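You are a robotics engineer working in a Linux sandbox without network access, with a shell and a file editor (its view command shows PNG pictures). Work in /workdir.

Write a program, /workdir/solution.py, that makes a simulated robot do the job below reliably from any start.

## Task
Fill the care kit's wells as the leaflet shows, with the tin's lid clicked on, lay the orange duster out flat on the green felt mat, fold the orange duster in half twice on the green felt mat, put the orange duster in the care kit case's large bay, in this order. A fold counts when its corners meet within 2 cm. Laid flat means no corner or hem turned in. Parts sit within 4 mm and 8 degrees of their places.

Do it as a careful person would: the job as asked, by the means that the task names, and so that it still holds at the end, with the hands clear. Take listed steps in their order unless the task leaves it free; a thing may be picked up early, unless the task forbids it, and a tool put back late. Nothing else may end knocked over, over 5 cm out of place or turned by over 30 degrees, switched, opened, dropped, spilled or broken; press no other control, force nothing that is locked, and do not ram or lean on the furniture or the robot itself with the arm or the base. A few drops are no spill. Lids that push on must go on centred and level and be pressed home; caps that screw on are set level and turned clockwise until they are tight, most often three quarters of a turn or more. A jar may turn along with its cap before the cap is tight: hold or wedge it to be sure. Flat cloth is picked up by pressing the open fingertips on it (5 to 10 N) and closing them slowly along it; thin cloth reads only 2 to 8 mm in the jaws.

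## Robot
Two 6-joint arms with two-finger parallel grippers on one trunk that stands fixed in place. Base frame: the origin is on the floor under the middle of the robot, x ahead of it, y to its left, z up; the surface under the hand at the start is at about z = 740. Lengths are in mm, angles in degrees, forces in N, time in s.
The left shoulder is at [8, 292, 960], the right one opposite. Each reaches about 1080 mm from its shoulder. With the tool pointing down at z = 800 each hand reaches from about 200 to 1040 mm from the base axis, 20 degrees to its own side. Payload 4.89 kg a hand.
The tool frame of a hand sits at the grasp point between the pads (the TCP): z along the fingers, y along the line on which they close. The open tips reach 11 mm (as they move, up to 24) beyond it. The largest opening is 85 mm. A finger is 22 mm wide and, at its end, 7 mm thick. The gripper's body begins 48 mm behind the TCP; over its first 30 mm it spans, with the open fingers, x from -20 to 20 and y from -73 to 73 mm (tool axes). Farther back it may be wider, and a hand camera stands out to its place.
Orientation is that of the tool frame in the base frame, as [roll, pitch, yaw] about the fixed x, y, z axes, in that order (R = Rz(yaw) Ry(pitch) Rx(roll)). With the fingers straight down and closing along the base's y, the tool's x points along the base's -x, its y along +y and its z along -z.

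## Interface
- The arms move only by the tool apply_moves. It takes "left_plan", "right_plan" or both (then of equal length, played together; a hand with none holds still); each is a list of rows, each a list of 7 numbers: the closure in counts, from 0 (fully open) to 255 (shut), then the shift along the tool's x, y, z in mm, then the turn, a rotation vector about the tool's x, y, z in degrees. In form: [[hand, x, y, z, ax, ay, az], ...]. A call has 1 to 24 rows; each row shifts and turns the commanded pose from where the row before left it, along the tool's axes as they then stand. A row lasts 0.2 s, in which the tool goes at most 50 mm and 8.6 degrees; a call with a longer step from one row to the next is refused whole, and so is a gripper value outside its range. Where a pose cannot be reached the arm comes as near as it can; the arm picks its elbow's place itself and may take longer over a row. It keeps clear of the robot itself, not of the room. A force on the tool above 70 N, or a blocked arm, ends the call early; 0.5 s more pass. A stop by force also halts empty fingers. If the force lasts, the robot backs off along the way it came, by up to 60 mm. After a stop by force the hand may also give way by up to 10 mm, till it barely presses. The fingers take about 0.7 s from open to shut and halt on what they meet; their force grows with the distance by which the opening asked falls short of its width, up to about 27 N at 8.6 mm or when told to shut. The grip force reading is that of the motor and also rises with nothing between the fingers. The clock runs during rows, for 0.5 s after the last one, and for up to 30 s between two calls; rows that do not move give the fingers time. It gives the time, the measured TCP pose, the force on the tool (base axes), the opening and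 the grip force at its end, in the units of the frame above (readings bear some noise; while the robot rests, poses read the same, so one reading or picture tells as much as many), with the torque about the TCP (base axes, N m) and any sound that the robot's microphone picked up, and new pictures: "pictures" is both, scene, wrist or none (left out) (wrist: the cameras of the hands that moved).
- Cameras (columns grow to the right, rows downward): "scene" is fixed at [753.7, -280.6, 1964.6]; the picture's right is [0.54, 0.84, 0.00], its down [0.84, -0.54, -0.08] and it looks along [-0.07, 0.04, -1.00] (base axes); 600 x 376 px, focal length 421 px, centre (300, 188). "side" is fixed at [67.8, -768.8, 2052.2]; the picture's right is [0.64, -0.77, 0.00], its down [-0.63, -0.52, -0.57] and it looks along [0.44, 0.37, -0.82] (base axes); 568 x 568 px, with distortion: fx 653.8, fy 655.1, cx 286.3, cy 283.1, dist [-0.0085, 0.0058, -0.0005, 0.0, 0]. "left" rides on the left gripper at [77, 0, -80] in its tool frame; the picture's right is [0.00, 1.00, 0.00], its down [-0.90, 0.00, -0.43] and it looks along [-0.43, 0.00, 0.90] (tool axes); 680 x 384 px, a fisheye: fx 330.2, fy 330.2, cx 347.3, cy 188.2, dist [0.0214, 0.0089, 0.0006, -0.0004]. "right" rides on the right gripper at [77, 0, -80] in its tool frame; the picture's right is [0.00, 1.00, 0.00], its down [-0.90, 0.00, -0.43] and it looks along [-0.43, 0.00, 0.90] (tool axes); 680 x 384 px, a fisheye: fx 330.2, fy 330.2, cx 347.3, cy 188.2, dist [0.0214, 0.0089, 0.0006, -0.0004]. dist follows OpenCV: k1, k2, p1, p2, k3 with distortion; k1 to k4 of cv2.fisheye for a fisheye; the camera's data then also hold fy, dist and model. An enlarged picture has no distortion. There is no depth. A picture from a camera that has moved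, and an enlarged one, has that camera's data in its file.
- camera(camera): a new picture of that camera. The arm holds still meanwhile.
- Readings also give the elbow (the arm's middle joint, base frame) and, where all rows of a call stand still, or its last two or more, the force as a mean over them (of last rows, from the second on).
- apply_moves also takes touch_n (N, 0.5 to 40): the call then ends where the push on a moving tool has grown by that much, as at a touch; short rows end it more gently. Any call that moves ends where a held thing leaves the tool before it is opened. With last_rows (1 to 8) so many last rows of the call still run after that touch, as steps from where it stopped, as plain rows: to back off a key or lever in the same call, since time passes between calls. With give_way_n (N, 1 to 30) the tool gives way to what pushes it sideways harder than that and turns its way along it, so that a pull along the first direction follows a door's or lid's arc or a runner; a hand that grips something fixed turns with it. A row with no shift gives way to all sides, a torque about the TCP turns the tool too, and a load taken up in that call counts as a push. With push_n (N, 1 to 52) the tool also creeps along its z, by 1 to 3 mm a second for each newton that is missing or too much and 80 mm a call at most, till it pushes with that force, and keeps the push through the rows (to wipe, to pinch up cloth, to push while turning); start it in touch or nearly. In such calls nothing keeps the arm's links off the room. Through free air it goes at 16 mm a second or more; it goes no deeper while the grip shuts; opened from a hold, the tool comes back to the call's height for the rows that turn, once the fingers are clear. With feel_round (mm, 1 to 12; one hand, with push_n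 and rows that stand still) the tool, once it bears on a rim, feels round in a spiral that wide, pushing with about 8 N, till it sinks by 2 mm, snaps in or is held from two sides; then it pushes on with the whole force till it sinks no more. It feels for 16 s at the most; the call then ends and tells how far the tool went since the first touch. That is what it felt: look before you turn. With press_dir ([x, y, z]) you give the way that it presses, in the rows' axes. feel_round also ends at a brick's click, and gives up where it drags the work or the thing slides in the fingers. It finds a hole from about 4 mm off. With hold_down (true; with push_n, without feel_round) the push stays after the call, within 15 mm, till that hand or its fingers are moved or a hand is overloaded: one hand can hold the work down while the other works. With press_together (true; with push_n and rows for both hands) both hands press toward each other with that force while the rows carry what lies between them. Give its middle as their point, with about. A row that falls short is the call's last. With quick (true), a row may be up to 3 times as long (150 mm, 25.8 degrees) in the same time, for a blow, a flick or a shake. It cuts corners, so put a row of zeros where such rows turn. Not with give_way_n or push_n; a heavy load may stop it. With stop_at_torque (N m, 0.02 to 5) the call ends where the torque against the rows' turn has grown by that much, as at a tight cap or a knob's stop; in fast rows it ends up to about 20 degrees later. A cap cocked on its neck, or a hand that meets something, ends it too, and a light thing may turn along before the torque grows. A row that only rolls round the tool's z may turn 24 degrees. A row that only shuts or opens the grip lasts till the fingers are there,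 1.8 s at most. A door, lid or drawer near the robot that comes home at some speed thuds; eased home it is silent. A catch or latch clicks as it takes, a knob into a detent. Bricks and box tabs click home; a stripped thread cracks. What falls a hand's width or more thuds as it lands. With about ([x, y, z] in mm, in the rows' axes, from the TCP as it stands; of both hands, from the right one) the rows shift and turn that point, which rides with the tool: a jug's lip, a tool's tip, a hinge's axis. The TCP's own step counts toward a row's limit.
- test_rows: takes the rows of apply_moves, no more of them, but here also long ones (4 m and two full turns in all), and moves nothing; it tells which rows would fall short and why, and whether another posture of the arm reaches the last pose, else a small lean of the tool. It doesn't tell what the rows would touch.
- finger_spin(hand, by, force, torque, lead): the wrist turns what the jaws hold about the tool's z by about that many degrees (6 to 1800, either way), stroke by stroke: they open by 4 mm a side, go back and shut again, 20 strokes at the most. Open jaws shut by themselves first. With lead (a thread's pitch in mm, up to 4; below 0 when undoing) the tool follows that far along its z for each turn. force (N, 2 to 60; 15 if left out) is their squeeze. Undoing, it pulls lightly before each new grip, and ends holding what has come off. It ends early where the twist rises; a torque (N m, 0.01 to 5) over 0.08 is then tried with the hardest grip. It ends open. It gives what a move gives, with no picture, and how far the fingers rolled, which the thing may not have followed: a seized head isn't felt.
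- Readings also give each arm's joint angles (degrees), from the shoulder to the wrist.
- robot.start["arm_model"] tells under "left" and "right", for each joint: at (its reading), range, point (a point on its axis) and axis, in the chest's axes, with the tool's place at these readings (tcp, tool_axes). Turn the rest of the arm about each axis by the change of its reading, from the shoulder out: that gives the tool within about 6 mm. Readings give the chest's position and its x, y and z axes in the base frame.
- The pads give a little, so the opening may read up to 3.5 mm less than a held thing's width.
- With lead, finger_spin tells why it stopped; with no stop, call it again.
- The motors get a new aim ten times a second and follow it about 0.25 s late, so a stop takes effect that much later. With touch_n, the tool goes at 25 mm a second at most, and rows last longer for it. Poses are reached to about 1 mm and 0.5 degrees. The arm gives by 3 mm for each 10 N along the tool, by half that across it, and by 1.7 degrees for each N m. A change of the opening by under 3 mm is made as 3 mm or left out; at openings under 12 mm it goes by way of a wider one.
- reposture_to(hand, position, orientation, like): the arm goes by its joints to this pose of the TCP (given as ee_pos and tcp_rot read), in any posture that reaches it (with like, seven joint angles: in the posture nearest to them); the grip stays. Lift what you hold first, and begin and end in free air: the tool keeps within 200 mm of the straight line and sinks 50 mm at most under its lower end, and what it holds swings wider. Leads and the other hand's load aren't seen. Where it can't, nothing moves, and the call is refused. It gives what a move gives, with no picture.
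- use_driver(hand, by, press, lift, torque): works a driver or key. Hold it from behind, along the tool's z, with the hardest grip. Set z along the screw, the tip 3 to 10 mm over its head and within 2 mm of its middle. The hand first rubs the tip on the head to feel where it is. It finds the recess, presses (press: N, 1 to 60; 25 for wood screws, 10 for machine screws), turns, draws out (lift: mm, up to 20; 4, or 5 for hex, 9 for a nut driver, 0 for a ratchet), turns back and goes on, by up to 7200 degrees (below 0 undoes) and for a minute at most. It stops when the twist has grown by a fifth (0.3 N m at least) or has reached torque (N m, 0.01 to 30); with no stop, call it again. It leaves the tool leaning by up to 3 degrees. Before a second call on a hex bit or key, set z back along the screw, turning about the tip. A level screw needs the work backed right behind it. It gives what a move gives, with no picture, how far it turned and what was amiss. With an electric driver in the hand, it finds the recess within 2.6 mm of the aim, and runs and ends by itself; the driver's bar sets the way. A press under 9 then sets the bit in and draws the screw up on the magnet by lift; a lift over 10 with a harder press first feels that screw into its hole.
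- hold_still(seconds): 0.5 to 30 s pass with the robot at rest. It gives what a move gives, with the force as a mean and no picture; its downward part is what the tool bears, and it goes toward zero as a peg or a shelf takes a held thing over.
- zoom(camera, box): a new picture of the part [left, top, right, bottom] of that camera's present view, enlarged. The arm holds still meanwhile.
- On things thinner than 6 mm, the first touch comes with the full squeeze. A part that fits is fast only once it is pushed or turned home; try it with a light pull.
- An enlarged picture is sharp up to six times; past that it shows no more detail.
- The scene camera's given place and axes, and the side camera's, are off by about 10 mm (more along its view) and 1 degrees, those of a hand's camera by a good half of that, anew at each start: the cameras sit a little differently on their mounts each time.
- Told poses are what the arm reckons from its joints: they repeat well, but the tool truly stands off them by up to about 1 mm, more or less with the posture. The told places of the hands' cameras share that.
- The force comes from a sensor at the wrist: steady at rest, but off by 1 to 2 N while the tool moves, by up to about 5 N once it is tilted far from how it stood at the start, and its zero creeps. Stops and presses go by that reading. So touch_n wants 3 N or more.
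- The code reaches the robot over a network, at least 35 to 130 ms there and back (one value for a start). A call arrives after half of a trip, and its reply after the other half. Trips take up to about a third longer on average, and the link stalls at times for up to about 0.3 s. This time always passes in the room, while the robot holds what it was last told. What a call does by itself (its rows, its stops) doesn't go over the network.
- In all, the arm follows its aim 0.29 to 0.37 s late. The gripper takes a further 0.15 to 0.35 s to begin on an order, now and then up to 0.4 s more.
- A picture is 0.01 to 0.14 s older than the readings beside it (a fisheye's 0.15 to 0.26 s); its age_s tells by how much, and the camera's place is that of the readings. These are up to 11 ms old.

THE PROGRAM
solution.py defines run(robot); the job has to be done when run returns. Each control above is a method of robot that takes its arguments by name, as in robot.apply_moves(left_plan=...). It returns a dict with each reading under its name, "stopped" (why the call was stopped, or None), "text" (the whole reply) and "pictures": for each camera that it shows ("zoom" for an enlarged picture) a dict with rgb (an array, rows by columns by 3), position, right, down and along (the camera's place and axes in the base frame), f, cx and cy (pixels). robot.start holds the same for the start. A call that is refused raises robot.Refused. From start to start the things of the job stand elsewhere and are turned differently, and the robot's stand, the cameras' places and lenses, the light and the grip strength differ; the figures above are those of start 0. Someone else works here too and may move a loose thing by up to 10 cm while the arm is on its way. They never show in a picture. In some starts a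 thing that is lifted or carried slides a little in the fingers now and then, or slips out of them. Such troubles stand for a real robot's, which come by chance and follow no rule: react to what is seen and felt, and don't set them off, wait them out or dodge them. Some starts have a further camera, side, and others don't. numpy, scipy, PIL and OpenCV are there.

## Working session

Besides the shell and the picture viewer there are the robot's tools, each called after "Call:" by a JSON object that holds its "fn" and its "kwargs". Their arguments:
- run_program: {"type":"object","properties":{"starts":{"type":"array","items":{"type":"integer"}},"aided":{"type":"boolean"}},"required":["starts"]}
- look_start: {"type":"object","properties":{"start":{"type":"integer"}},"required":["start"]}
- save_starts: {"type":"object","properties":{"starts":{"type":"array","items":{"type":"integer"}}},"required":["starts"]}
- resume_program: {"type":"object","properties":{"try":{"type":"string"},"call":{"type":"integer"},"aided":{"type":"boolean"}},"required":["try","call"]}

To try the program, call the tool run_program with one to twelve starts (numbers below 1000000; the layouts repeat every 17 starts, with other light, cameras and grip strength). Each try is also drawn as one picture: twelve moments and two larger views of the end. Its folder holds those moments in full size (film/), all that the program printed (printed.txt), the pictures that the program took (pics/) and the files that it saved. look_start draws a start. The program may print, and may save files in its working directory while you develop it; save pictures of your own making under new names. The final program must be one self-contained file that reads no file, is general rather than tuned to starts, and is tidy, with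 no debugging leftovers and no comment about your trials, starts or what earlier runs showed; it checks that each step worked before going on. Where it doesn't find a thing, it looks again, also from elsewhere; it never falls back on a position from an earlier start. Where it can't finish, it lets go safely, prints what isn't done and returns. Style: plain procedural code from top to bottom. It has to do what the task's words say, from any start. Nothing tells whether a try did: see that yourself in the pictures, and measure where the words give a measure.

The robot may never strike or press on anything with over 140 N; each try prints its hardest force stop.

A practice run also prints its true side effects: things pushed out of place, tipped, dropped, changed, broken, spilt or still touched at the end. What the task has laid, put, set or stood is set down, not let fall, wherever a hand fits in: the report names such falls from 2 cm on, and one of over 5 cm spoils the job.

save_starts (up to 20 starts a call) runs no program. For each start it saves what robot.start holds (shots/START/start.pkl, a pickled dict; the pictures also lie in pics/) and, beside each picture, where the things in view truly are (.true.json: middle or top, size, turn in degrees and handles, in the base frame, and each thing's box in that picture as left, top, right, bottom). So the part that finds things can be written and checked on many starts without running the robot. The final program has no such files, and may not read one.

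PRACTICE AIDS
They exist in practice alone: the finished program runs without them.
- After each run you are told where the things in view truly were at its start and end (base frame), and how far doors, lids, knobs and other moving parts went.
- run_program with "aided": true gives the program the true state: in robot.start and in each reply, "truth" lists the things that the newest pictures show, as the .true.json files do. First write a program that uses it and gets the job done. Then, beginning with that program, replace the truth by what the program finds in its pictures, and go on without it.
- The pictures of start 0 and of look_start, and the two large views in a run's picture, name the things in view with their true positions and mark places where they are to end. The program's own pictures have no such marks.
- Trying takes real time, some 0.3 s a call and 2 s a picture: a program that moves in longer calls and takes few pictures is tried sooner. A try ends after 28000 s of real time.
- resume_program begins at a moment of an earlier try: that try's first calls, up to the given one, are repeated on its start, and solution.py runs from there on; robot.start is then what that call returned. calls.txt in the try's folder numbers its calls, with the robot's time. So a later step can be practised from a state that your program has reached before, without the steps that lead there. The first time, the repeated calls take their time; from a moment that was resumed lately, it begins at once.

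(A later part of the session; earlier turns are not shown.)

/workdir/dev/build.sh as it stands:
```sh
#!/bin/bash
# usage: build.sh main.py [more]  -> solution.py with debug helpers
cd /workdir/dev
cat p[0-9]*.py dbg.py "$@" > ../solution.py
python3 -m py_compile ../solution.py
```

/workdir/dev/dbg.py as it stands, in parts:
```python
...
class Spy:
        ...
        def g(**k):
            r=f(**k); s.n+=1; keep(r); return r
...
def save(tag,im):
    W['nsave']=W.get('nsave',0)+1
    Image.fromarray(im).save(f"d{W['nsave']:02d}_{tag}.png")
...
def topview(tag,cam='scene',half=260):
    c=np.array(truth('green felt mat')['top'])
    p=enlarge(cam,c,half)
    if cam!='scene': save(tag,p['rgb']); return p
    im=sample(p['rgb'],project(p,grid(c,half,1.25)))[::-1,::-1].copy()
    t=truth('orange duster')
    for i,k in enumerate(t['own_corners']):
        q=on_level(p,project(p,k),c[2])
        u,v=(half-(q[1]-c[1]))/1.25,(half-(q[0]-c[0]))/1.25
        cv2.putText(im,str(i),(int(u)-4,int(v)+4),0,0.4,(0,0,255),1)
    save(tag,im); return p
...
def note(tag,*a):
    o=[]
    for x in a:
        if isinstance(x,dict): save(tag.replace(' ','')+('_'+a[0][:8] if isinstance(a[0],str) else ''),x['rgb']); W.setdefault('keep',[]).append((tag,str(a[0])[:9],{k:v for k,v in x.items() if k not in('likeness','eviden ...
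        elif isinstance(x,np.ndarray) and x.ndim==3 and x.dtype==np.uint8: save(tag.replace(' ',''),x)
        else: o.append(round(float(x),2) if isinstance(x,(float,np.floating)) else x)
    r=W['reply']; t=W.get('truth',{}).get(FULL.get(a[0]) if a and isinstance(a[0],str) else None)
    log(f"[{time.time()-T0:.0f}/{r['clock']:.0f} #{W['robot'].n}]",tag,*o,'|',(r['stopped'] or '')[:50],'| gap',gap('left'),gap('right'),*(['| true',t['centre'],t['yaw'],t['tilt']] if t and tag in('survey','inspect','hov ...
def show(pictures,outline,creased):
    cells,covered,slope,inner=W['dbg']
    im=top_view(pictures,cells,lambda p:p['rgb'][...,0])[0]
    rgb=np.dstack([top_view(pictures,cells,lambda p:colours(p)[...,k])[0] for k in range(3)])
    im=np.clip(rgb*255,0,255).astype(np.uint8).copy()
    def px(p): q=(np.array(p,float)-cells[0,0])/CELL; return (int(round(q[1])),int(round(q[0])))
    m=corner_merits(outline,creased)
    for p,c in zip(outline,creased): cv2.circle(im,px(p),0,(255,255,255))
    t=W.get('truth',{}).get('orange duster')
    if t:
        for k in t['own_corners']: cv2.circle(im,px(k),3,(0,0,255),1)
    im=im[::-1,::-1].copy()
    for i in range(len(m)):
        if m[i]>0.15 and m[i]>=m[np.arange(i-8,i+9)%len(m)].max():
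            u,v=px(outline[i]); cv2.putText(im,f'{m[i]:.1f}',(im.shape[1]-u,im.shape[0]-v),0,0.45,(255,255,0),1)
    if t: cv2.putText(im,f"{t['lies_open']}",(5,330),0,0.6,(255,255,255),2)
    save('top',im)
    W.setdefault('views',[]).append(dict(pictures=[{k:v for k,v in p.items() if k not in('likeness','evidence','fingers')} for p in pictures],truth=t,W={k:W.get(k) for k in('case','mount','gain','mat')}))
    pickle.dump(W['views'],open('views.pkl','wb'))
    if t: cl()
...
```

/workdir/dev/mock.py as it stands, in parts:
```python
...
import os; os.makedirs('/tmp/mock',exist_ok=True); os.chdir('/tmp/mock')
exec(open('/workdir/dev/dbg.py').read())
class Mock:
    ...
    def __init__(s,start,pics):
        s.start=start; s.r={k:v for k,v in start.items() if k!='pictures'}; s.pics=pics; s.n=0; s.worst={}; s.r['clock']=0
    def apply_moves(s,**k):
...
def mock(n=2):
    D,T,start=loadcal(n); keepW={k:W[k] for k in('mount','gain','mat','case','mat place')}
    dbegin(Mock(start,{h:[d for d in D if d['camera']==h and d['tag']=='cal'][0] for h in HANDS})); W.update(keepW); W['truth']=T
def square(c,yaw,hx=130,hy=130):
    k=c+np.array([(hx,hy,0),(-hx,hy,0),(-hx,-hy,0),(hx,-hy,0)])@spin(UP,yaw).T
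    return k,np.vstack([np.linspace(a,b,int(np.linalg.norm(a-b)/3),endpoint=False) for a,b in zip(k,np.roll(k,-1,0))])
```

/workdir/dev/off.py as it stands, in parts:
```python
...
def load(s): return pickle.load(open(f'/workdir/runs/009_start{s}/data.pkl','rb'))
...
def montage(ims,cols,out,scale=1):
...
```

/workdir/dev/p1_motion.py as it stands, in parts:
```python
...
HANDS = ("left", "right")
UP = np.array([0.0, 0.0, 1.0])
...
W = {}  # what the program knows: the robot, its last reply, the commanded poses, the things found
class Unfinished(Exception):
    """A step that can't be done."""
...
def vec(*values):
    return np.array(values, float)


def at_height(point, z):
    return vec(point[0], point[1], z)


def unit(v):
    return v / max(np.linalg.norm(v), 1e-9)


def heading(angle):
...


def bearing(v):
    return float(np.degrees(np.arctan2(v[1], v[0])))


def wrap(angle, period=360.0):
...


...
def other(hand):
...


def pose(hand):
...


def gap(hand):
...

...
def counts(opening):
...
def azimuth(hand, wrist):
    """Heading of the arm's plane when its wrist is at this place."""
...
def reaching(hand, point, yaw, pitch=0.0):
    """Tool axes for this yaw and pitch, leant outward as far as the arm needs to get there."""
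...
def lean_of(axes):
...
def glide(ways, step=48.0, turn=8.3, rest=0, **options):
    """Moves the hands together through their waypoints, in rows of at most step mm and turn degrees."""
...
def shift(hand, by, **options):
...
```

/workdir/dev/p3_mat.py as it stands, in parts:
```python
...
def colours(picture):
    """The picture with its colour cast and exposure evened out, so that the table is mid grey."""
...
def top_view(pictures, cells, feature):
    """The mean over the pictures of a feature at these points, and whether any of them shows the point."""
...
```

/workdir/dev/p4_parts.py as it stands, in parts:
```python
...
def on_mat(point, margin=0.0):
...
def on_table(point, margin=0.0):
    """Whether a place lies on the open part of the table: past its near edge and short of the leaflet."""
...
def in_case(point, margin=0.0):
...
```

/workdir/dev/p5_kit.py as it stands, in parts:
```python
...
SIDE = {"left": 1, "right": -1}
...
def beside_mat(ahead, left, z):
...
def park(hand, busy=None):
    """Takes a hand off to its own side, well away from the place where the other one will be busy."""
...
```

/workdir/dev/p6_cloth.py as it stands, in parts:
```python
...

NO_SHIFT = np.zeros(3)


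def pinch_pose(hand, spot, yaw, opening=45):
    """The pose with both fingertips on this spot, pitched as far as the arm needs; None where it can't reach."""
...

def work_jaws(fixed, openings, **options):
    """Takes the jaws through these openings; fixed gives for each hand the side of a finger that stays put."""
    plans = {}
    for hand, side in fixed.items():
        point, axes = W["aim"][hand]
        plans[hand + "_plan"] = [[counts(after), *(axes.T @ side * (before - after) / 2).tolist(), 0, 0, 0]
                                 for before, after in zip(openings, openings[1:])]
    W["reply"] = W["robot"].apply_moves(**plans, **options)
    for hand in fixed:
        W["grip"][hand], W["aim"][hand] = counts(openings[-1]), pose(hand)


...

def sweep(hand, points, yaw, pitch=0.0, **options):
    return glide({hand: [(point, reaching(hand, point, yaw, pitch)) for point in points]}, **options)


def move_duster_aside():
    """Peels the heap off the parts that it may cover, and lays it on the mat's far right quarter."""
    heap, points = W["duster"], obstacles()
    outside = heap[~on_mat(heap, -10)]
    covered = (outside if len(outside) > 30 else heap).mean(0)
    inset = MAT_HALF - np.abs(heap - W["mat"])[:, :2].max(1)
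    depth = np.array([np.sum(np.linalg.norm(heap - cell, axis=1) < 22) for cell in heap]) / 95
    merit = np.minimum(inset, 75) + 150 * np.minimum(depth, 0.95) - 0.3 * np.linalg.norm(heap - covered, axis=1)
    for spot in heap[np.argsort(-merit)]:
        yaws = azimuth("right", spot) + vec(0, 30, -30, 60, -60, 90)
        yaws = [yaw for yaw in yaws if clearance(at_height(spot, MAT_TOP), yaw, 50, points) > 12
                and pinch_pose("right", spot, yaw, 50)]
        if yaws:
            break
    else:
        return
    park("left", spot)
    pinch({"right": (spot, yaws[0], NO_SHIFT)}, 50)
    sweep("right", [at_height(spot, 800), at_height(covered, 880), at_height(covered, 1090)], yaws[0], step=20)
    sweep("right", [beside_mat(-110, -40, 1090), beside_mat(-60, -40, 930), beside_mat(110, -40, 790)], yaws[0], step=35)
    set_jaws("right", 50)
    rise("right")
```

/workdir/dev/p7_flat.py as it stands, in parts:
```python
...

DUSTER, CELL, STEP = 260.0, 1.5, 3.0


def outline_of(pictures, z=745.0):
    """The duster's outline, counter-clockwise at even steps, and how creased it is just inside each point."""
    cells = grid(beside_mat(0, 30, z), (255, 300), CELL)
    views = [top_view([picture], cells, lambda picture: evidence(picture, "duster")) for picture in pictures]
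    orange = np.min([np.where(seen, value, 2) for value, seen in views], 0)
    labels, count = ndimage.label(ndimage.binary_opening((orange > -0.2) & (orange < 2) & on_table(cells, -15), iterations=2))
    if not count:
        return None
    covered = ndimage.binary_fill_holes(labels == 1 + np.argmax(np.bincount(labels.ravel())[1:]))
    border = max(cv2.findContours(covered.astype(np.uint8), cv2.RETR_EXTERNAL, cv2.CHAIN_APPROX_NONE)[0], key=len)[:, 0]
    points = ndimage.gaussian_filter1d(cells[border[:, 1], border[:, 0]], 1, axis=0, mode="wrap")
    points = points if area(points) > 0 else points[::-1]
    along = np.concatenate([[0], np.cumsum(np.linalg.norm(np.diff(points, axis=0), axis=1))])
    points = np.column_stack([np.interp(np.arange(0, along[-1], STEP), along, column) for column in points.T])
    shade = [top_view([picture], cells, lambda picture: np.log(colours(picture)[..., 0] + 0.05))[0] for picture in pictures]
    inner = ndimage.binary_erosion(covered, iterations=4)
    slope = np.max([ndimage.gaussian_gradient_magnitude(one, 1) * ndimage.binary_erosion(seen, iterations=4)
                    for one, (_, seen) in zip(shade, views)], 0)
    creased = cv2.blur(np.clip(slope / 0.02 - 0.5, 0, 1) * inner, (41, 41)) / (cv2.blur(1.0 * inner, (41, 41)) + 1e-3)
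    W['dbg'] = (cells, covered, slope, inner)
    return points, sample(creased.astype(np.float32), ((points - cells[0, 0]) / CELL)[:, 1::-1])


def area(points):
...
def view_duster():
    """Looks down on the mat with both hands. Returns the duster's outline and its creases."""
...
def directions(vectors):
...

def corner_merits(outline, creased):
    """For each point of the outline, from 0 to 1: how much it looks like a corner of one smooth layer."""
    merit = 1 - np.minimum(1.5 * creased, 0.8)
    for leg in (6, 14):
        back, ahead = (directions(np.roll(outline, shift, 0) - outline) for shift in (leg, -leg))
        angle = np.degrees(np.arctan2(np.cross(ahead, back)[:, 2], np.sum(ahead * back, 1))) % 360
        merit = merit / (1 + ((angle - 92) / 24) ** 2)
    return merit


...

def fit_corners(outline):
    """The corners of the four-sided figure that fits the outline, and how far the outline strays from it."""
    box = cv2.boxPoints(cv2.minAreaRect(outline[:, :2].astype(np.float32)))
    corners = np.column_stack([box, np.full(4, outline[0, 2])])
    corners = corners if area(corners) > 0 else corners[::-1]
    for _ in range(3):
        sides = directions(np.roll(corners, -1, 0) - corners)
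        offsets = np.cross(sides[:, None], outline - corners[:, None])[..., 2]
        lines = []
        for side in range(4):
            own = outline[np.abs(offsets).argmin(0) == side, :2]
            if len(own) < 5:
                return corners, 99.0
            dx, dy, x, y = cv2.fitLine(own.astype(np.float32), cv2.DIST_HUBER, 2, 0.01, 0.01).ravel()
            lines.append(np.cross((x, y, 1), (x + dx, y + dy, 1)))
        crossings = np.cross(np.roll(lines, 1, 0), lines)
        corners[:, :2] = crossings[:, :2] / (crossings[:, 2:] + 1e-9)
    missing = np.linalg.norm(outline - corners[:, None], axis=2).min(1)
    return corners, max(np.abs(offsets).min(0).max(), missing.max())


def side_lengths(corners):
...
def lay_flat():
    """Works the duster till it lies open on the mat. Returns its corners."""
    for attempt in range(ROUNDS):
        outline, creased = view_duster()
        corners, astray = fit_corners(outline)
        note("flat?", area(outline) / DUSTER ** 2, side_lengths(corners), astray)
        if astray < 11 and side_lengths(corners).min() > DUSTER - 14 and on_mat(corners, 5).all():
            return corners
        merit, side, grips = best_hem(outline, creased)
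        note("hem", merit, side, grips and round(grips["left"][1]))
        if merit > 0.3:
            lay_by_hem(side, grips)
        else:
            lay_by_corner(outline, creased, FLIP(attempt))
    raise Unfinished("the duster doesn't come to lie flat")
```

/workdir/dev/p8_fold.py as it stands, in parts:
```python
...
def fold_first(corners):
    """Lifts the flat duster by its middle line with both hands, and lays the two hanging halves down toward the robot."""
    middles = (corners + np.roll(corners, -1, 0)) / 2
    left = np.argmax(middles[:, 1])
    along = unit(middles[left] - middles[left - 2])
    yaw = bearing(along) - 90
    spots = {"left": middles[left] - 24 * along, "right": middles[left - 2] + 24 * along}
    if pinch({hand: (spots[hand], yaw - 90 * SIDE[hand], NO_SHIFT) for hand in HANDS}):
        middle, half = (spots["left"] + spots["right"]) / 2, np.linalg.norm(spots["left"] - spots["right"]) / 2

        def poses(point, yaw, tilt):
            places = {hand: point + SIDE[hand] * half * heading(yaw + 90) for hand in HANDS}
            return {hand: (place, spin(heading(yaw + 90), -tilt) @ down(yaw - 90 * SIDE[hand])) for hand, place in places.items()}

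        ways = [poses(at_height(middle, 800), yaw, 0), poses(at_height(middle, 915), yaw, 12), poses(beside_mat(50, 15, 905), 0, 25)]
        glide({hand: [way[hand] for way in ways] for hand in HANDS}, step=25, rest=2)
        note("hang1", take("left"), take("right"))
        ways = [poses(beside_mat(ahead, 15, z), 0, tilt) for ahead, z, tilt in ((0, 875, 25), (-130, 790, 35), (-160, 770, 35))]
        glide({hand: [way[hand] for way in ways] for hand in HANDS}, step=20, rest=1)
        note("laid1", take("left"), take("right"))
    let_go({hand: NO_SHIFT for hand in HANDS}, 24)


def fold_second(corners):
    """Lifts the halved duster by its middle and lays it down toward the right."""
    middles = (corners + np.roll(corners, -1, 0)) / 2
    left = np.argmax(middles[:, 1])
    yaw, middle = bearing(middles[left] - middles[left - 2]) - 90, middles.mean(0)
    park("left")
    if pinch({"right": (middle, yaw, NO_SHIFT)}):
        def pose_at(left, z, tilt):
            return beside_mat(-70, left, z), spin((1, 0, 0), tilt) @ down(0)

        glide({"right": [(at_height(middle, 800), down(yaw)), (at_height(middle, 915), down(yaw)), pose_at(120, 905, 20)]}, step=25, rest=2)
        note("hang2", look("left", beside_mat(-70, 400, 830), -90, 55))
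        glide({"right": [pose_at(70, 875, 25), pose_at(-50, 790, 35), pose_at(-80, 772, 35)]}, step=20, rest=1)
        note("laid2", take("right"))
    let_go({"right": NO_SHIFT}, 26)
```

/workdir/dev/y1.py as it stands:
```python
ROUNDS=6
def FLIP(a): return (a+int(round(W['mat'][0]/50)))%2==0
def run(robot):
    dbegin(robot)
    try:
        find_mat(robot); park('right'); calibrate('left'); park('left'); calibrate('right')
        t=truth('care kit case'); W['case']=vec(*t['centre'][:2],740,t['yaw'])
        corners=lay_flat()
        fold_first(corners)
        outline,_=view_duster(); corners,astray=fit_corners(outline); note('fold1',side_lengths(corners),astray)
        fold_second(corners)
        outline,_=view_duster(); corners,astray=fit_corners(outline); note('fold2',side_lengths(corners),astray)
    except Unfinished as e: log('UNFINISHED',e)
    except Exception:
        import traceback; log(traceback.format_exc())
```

View /workdir/pics/a.png

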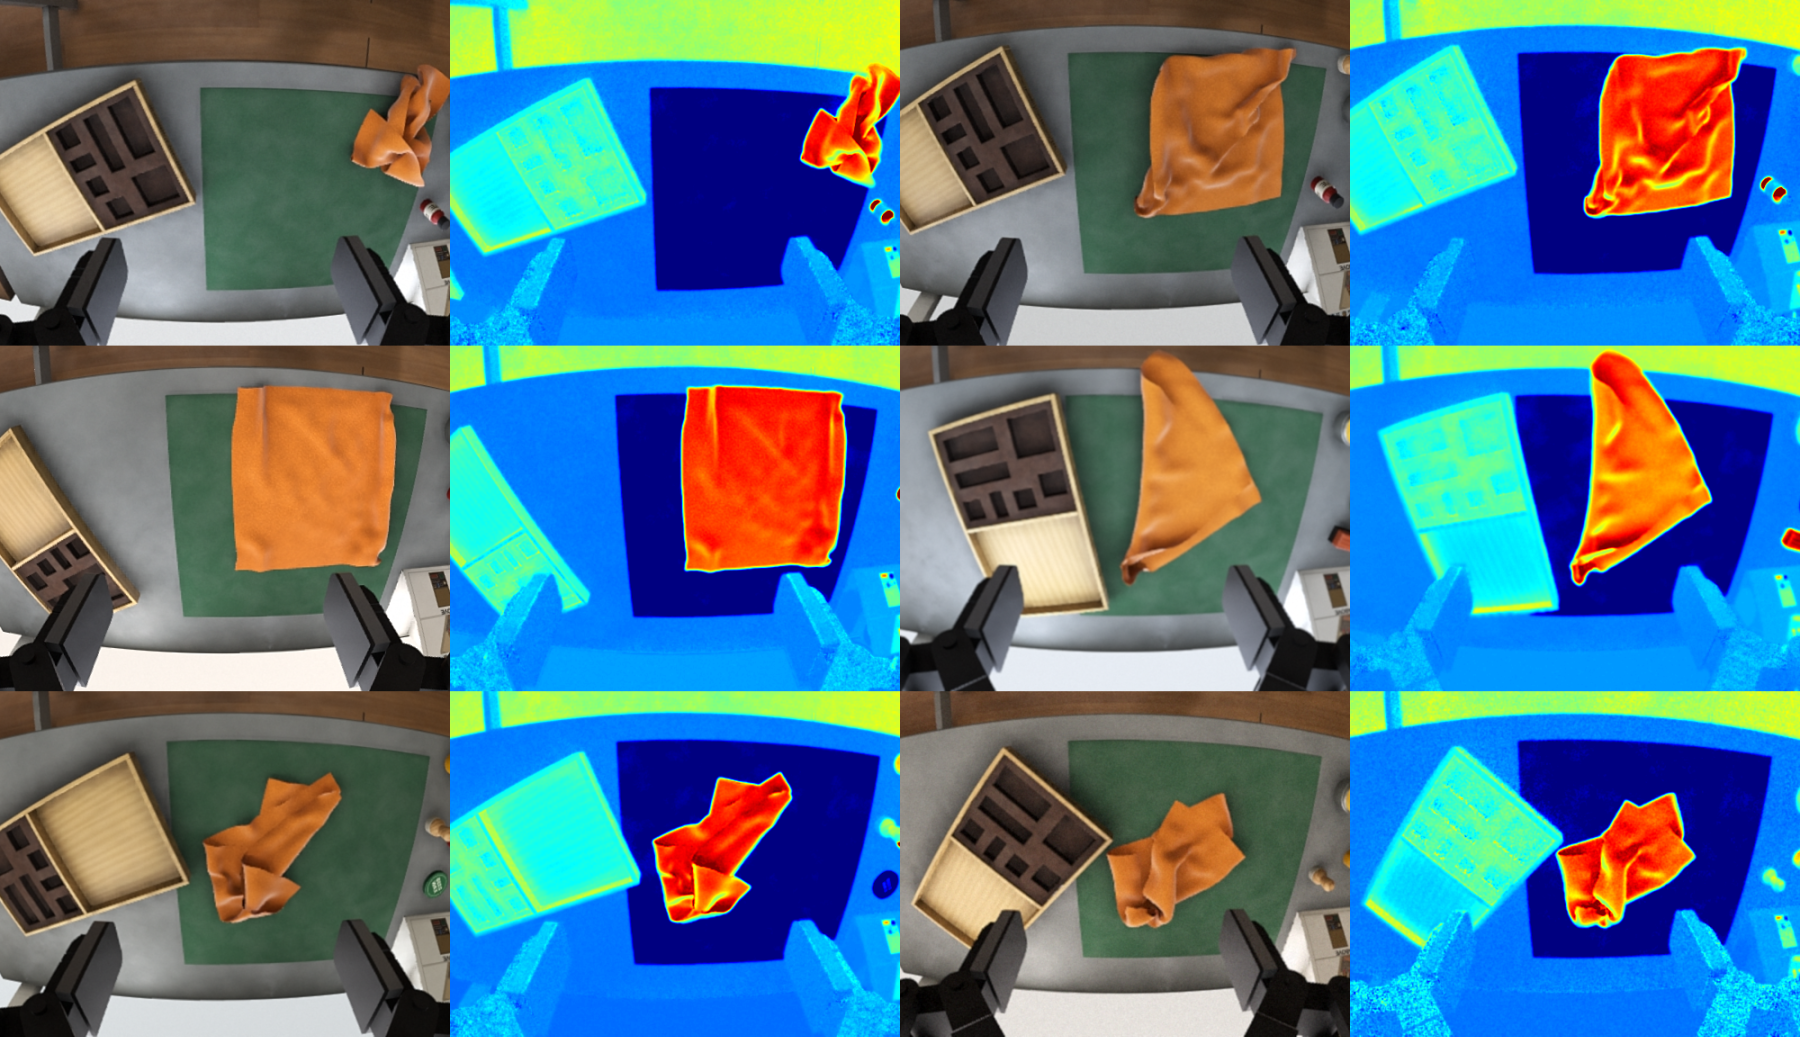

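```bash
cd /workdir; python3 - <<'E'
s=open('dev/p6_cloth.py').read()
a=s.index('def work_jaws'); b=s.index('def sweep')
s=s[:a]+'''def work_jaws(hands, openings, **options):
    """Takes the jaws through these openings. Two hands shift so that the cloth between them keeps its length."""
    plans = {}
    for hand in hands:
        point, axes = W["aim"][hand]
        toward = unit(W["aim"][other(hand)][0] - point) @ axes * (len(hands) - 1)
        plans[hand + "_plan"] = [[counts(after), *(toward * abs(toward[1]) * (before - after) / 2).tolist(), 0, 0, 0]
                                 for before, after in zip(openings, openings[1:])]
    W["reply"] = W["robot"].apply_moves(**plans, **options)
    for hand in hands:
        W["grip"][hand], W["aim"][hand] = counts(openings[-1]), pose(hand)


def pinch(grips, opening=45):
    """Presses the open fingertips on the cloth, at a spot and yaw for each hand, and closes them along it.

    Tells whether each hand has cloth."""
    ways = {}
    for hand, (spot, yaw) in grips.items():
        W["grip"][hand] = counts(opening)
        point, axes = pinch_pose(hand, spot, yaw, opening)
        high = at_height(point, 880)
        ways[hand] = [(high, reaching(hand, high, yaw)), (point + 30 * UP, axes), (point + 12 * UP, axes)]
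    if glide(ways, step=40) == "fell short":
        note("blocked")
        return False
    for hand in grips:
        shift(hand, -24 * UP, step=4, touch_n=4)
    work_jaws(grips, (opening, *np.linspace(opening, 14, 5), 0), push_n=7)
    note("pinch", *[(hand, (pose(hand)[0] - W["mat"]).round().tolist(), round(lean_of(pose(hand)[1]))) for hand in grips])
    glide({hand: [(W["aim"][hand][0] + 8 * UP, W["aim"][hand][1])] for hand in grips}, step=4)
    return all(gap(hand) > 0.7 for hand in grips)


def let_go(hands, opening=45):
    """Opens the jaws and lifts the hands off the cloth."""
    work_jaws(hands, np.linspace(0, opening, 4))
    glide({hand: [(W["aim"][hand][0] + 70 * UP, W["aim"][hand][1])] for hand in hands}, step=25)


'''+s[b:]
s=s.replace('NO_SHIFT = np.zeros(3)\n\n\n','').replace(', NO_SHIFT)',')')
open('dev/p6_cloth.py','w').write(s)

s=open('dev/p7_flat.py').read()
a=s.index('    views = [top_view'); b=s.index('    if not count:')
s=s[:a]+'''    views = [top_view([picture], cells, redness) for picture in pictures]
    red = np.min([np.where(seen, value, 2) for value, seen in views], 0)
    least = np.where(in_case(cells, 25) | ~on_table(cells, 4), 0.165, 0.06)
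    labels, count = ndimage.label(ndimage.binary_opening((red > least) & (red < 2) & on_table(cells, -15), iterations=2))
'''+s[b:]
s=s.replace('def outline_of(','''def redness(picture):
    rgb = colours(picture)
    return (rgb[..., 0] - rgb[..., 1]) / (rgb.sum(-1) + 0.15)


def outline_of(''')
a=s.index('def corner_merits'); b=s.index('def fit_corners')
s=s[:a]+'''def bends(outline, leg):
    """The inner angle at each point of the outline, over legs of so many steps, and the direction that halves it."""
    back, ahead = (directions(np.roll(outline, steps, 0) - outline) for steps in (leg, -leg))
    angle = np.degrees(np.arctan2(np.cross(ahead, back)[:, 2], np.sum(ahead * back, 1))) % 360
    return angle, np.cross(UP, directions(ahead - back))


def pinch_places(outline, creased):
    """For each point of the outline: how much it looks like a corner of one layer, where to pinch it, and the yaw."""
    angle, inward = bends(outline, 14)
    merit = (1 - np.minimum(creased, 0.7)) / (1 + ((angle - 90) / 26) ** 2) / (1 + ((bends(outline, 6)[0] - 95) / 35) ** 2)
    spots = outline + inward * np.clip(12 + 21 / np.tan(np.radians(angle[:, None] / 2)), 12, 46)
    for missed in W["missed"]:
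        merit -= np.linalg.norm((spots - missed)[:, :2], axis=1) < 25
    return merit - 0.5 * ~on_mat(spots, -5) - 5 * ~on_table(spots, 28), spots, np.degrees(np.arctan2(inward[:, 1], inward[:, 0]))


def reachable_yaw(hand, spot, yaw, later=0.0):
    """The yaw nearest to this one, either way round, at which the hand can pinch here and later turn by so much."""
    middle = azimuth(hand, spot)
    for change in (0, 180, -180, 15, -15, 30, -30):
        turned = middle + wrap(yaw - middle) + change
        if max(abs(turned - middle), abs(turned + later - middle)) < 160 and pinch_pose(hand, spot, turned):
            return turned
    return None


def best_hem(outline, creased):
    """The straight stretch of the outline that is most like a whole hem: its merit, the cloth's side and the grips."""
    (corners, spots, yaws), count, choices = pinch_places(outline, creased), len(outline), []
    for steps in range(66, min(112, count // 2)):
        indices = (np.arange(count)[:, None] + np.arange(steps + 1)) % count
        last = indices[:, -1]
        chord = outline[last] - outline
        astray = np.abs(np.cross(directions(chord)[:, None], outline[indices] - outline[:, None])[..., 2]).max(1)
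        length = np.linalg.norm(chord, axis=1)
        merit = corners + corners[last] - astray / 50 - creased[indices].mean(1) - np.abs(length - 255) / 200
        apart = spots[last] - spots
        fit = (np.linalg.norm(apart, axis=1) > 175) & (np.abs(apart[:, 1]) > 0.55 * np.abs(apart[:, 0]))
        choices += [(merit[first], first, last[first]) for first in np.flatnonzero(fit)]
    for merit, first, last in sorted(choices, reverse=True)[:600]:
        side = 1 if spots[first, 1] > spots[last, 1] else -1
        ends = dict(zip(HANDS[::side], (first, last)))
        turn = 90 - bearing(spots[ends["left"]] - spots[ends["right"]])
        grips = {hand: (spots[end], reachable_yaw(hand, spots[end], yaws[end], turn)) for hand, end in ends.items()}
        if all(yaw is not None for _, yaw in grips.values()):
            return merit, side, grips
    return -9, None, None


def together(ways, span, yaws, **options):
    """Moves both hands, span apart and at these yaws, with their middle through the ways: a point and a turn each."""
    poses = {hand: [] for hand in HANDS}
    for (middle, turn), hand in itertools.product(ways, HANDS):
        point = middle + SIDE[hand] * span / 2 * heading(turn + 90)
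        poses[hand].append((point, reaching(hand, point, yaws[hand] + turn)))
    return glide(poses, **options)


def lay_by_hem(side, grips):
    """Lifts the duster by a hem, pulls that taut, and draws the duster over the mat with the same face up."""
    if pinch(grips):
        left, right = (pose(hand)[0] for hand in HANDS)
        span, turn = np.linalg.norm((left - right)[:2]), bearing(left - right) - 90
        yaws = {hand: grips[hand][1] - turn for hand in HANDS}
        middle = at_height((left + right) / 2, 860) + 40 * side * heading(turn)
        together([(middle, turn), (at_height((middle + beside_mat(-100, 20, 0)) / 2, 1000), turn / 2),
                  (beside_mat(-110, 20, 1060), 0)], span, yaws, step=35)
        glide({hand: [(W["aim"][hand][0] + SIDE[hand] * vec(0, 345 - span, 0) / 2, W["aim"][hand][1])] for hand in HANDS},
              step=4, touch_n=3.5)
        taut = np.linalg.norm(pose("left")[0] - pose("right")[0]) - 5
        note("stretch", side, span, taut)
        if side < 0:
            ways = ((-265, 1060), (-265, 830), (-190, 795), (40, 785), (62, 770))
        else:
            ways = ((135, 1030), (-90, 812), (-125, 785), (-150, 770))
        ways = [(beside_mat(ahead, 20, z), 0) for ahead, z in ways]
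        together(ways[:1], taut, yaws, rest=2)
        together(ways[1:], taut, yaws, step=35)
        note("laid", side)
    else:
        W["missed"] += [spot for spot, _ in grips.values()]
    let_go(HANDS)


def lay_by_corner(outline, creased):
    """Lifts the duster by its likeliest corner, so that it falls out of its folds, and draws it over the mat."""
    merits, spots, yaws = pinch_places(outline, creased)
    for index, hand in itertools.product(np.argsort(-merits), HANDS[::-1]):
        spot, yaw = spots[index], reachable_yaw(hand, spots[index], yaws[index])
        if yaw is not None:
            break
    note("corner", hand, merits[index])
    park(other(hand), spot)
    if pinch({hand: (spot, yaw)}):
        inward = heading(yaws[index])
        sweep(hand, [at_height(spot + 30 * inward, 880), at_height(spot + 40 * inward, 1110)], yaw, step=35)
        course = -72 + FLIP(W["round"]) * 180 + wrap(yaw - yaws[index] + 180)
        course = azimuth(hand, W["mat"]) + np.clip(wrap(course - azimuth(hand, W["mat"])), -140, 140)
        sweep(hand, [beside_mat(-110, KITE + 195, 1110)], course, rest=2)
        sweep(hand, [beside_mat(-10, KITE - 90, 815), beside_mat(10, KITE - 150, 770)], course, step=35)
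        note("drawn", FLIP(W["round"]))
    else:
        W["missed"].append(spot)
    let_go([hand])


'''+s[b:]
a=s.index('    for attempt in range(ROUNDS)')
s=s[:a]+'''    W["missed"] = []
    for W["round"] in range(ROUNDS):
        outline, creased = view_duster()
        corners, astray = fit_corners(outline)
        note("flat?", area(outline) / DUSTER ** 2, side_lengths(corners), astray)
        if astray < 11 and side_lengths(corners).min() > DUSTER - 14 and on_mat(corners, 5).all():
            return corners
        merit, side, grips = best_hem(outline, creased)
        note("hem", merit, side)
        missed = len(W["missed"])
        if merit > -0.1 and area(outline) > 0.36 * DUSTER ** 2:
            lay_by_hem(side, grips)
        else:
            lay_by_corner(outline, creased)
        W["missed"] = W["missed"] if len(W["missed"]) > missed else []
    raise Unfinished("the duster doesn't come to lie flat")
'''
open('dev/p7_flat.py','w').write(s)
s=open('dev/p8_fold.py').read()
s=s.replace(', NO_SHIFT)',')').replace('{hand: NO_SHIFT for hand in HANDS}','HANDS').replace('{"right": NO_SHIFT}','["right"]')
open('dev/p8_fold.py','w').write(s)
s=open('dev/dbg.py').read()
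s=s.replace("    m=corner_merits(outline,creased)\n","    W.setdefault('missed',[]); m=pinch_places(outline,creased)[0]\n    hm,side,grips=best_hem(outline,creased)\n    for spot,yaw in (grips or {}).values(): cv2.line(im,px(spot+22*heading(yaw+90)),px(spot-22*heading(yaw+90)),(0,255,255),2)\n")
s=s.replace("""f"{t['lies_open']}",""","""f"{t['lies_open']} a{area(outline)/260**2:.2f} h{hm:.1f} e{fit_corners(outline)[1]:.0f}",""")
s=s.replace("    save('top',im)\n","    if W.get('offline'): return im\n    save('top',im)\n")
open('dev/dbg.py','w').write(s)
E
cat > dev/redo.py <<'E'
exec(open('/workdir/dev/mock.py').read()); os.chdir('/workdir')
W['offline']=True; ims=[]
for a in sys.argv[1:]:
    d,*ks=a.split(':'); V=pickle.load(open(f'runs/{d}/views.pkl','rb'))
    for k in (map(int,ks[0].split(',')) if ks else range(len(V))):
        v=V[k]; W.update(v['W']); W['truth']={'orange duster':v['truth']}
        im=show(v['pictures'],*outline_of(v['pictures']))[:,60:380].copy(); cv2.putText(im,f'{d[-7:]}:{k}',(3,14),0,0.45,(255,0,255),1); ims.append(im)
montage(ims,7,'a.png',0.85)
E
python3 dev/redo.py 017_start0:0,1,2,3 017_start4:1,2,3,4,5 017_start10:1,3,4,5 017_start13:1,2,3 017_start15:1,2,3,4,5 017_start16:0,1,2,3,4,5 017_start6:2
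```

```text
(no output)
```

View /workdir/pics/a.png

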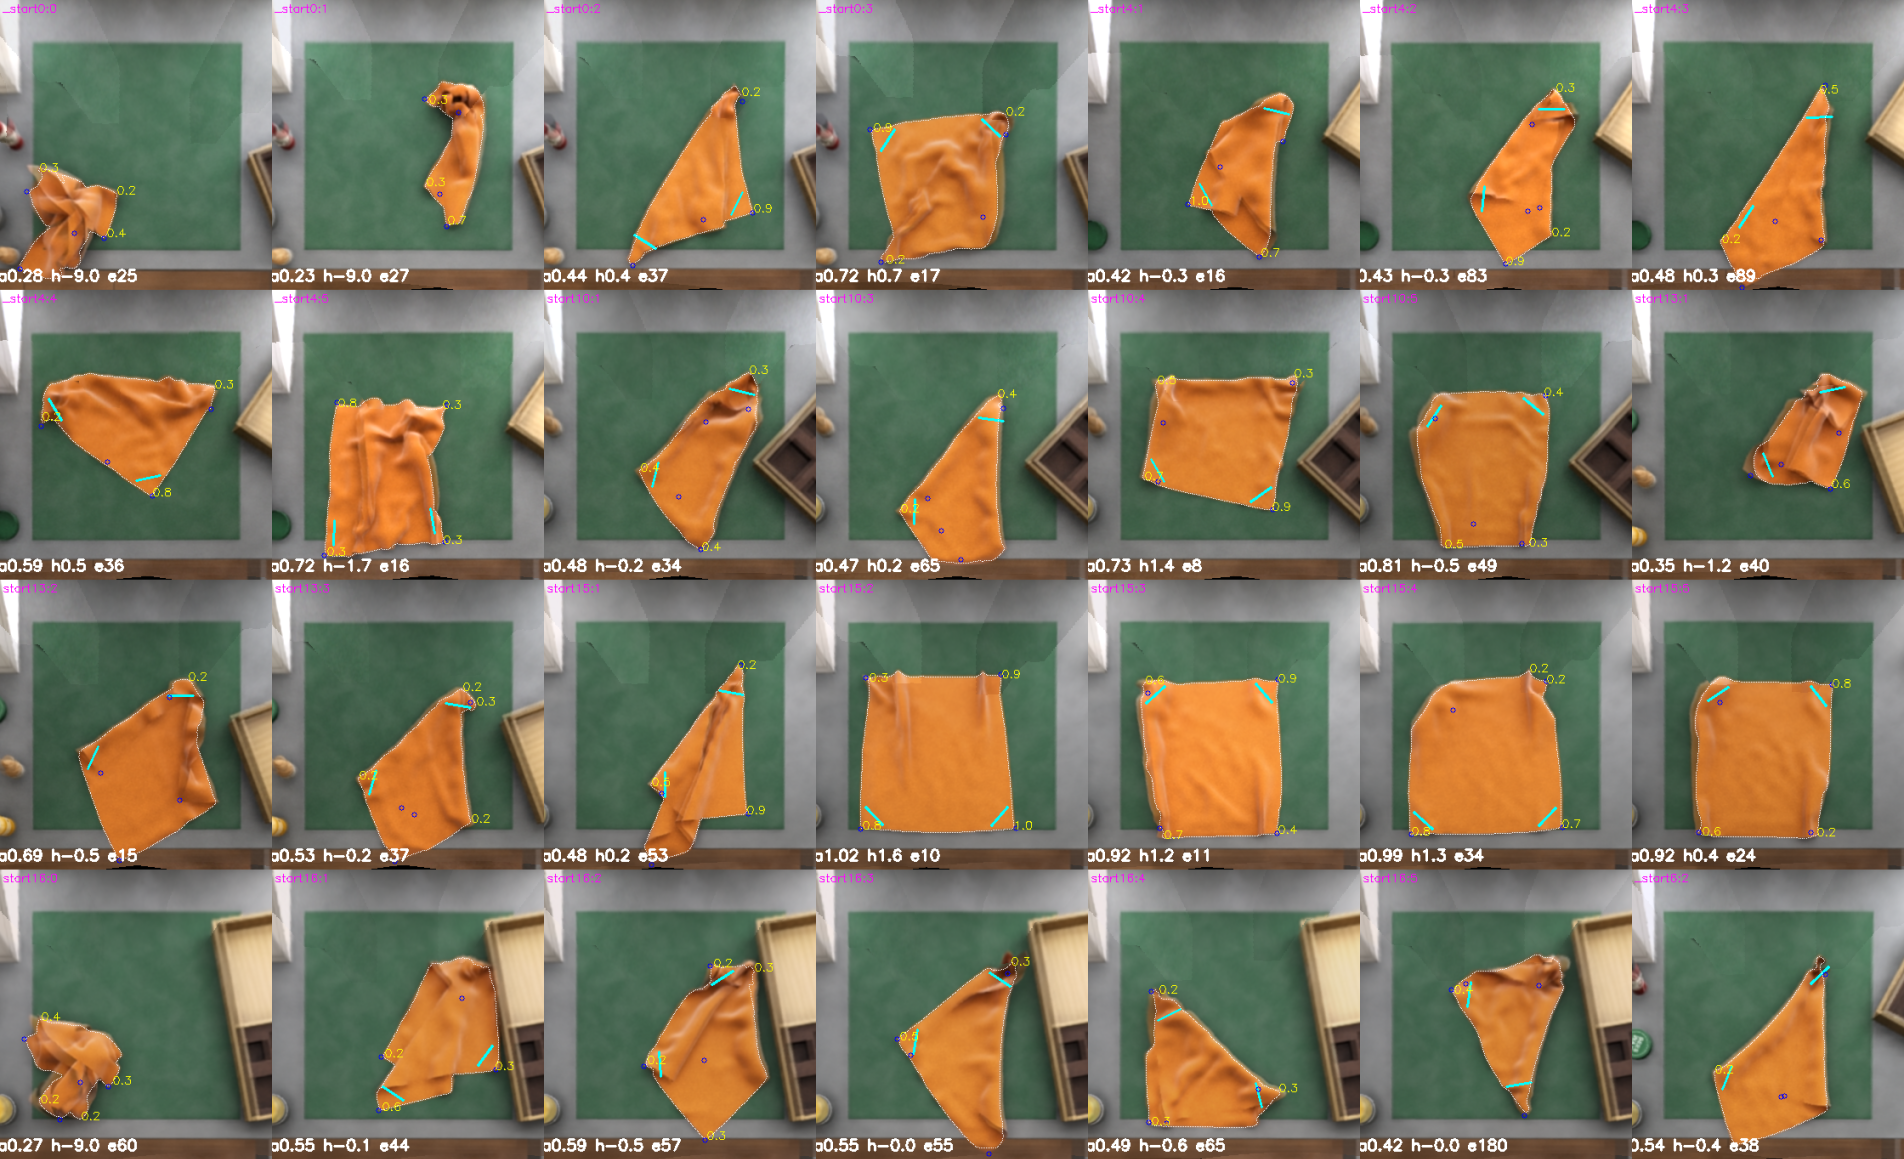

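```bash
cd /workdir; sed -i 's/DUSTER, CELL, STEP = 260.0/DUSTER, CELL, STEP = 270.0/; s/(40, 785), (62, 770)/(50, 785), (74, 770)/; s/(-125, 785), (-150, 770)/(-122, 785), (-146, 770)/; s/(135, 1030), (-90, 812)/(140, 1035), (-88, 812)/; s/merit > -0.1 and area(outline) > 0.36/merit > -0.55 and area(outline) > 0.35/; s/np.abs(length - 255)/np.abs(length - 262)/' dev/p7_flat.py
sed -i 's/area(outline)\/260\*\*2/area(outline)\/270**2/' dev/dbg.py
sed -i "s/^ROUNDS=6/ROUNDS=7; KITE=0/; s/        corners=lay_flat()/        global KITE; KITE=50*in_case(beside_mat(10,-150,0),70)\n        corners=lay_flat()/" dev/y1.py
cat > /tmp/a.py <<'E'
exec(open('/workdir/dev/mock.py').read())
KITE=0; FLIP=lambda a:a%2; ROUNDS=2
for n in (4,13,2):
    mock(n); print(n,W['mat']); W['missed']=[]
    try: lay_flat()
    except Unfinished as e: print(e)
    for yaw in (0,30,80):
        k,o=square(beside_mat(-40,20,745),yaw,135,135); c=np.zeros(len(o))
        t=time.time(); m,side,g=best_hem(o,c); print(yaw,m,side,[x[1] for x in g.values()],time.time()-t,fit_corners(o)[1])
        lay_by_hem(side,g); lay_by_hem(-side,g)
    k,o=square(beside_mat(-40,20,745),3); fold_first(k)
    k,o=square(beside_mat(-100,20,745),3,65); fold_second(k)
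E
python3 /tmp/a.py 2>&1 | tail -40; dev/build.sh y1.py
```

```text
4 [ 869.5 -178.7  742. ]
the duster doesn't come to lie flat
0 1.92 -1 [np.float64(135.00000000000003), np.float64(-165.0)] 0.06824135780334473 2.9512626685668977e-05
REACH left [ 62. 107.  14.] -1
REACH left [ 62. 107.  18.] 0
REACH left [ 62. 107.  22.] 0
REACH left [ 62. 107.  14.] -1
REACH left [ 62. 107.  18.] 0
REACH left [ 62. 107.  22.] 0
30 1.9199999999999997 -1 [np.float64(165.00000000000006), np.float64(-105.00000000000001)] 0.055190086364746094 0.00027378873262735317
REACH left [  9. 161.  21.] 3
REACH left [  9. 161.  21.] 3
80 1.9199999999999993 1 [np.float64(-54.99999999999999), np.float64(35.00000000000001)] 0.05267691612243652 0.00042624087779328493
13 [869.6 -29.2 742. ]
the duster doesn't come to lie flat
0 1.92 -1 [np.float64(134.99999999999997), np.float64(-135.0)] 0.05292701721191406 2.9683393675692018e-05
30 1.9199999999999997 -1 [np.float64(165.00000000000003), np.float64(-105.0)] 0.061486005783081055 0.00023815238540947733
80 1.9199999999999993 -1 [np.float64(125.00000000000006), np.float64(-145.0)] 0.056153297424316406 0.0005268084569924514
2 [ 719.8 -129.2  742. ]
the duster doesn't come to lie flat
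0 1.92 -1 [np.float64(135.00000000000003), np.float64(-135.0)] 0.0533595085144043 2.1692399399809715e-05
30 1.9199999999999997 -1 [np.float64(165.00000000000003), np.float64(-105.00000000000001)] 0.05488181114196777 0.000252139112313293
80 1.9199999999999993 1 [np.float64(-54.999999999999986), np.float64(35.00000000000003)] 0.04814863204956055 0.0005964543485890593
```

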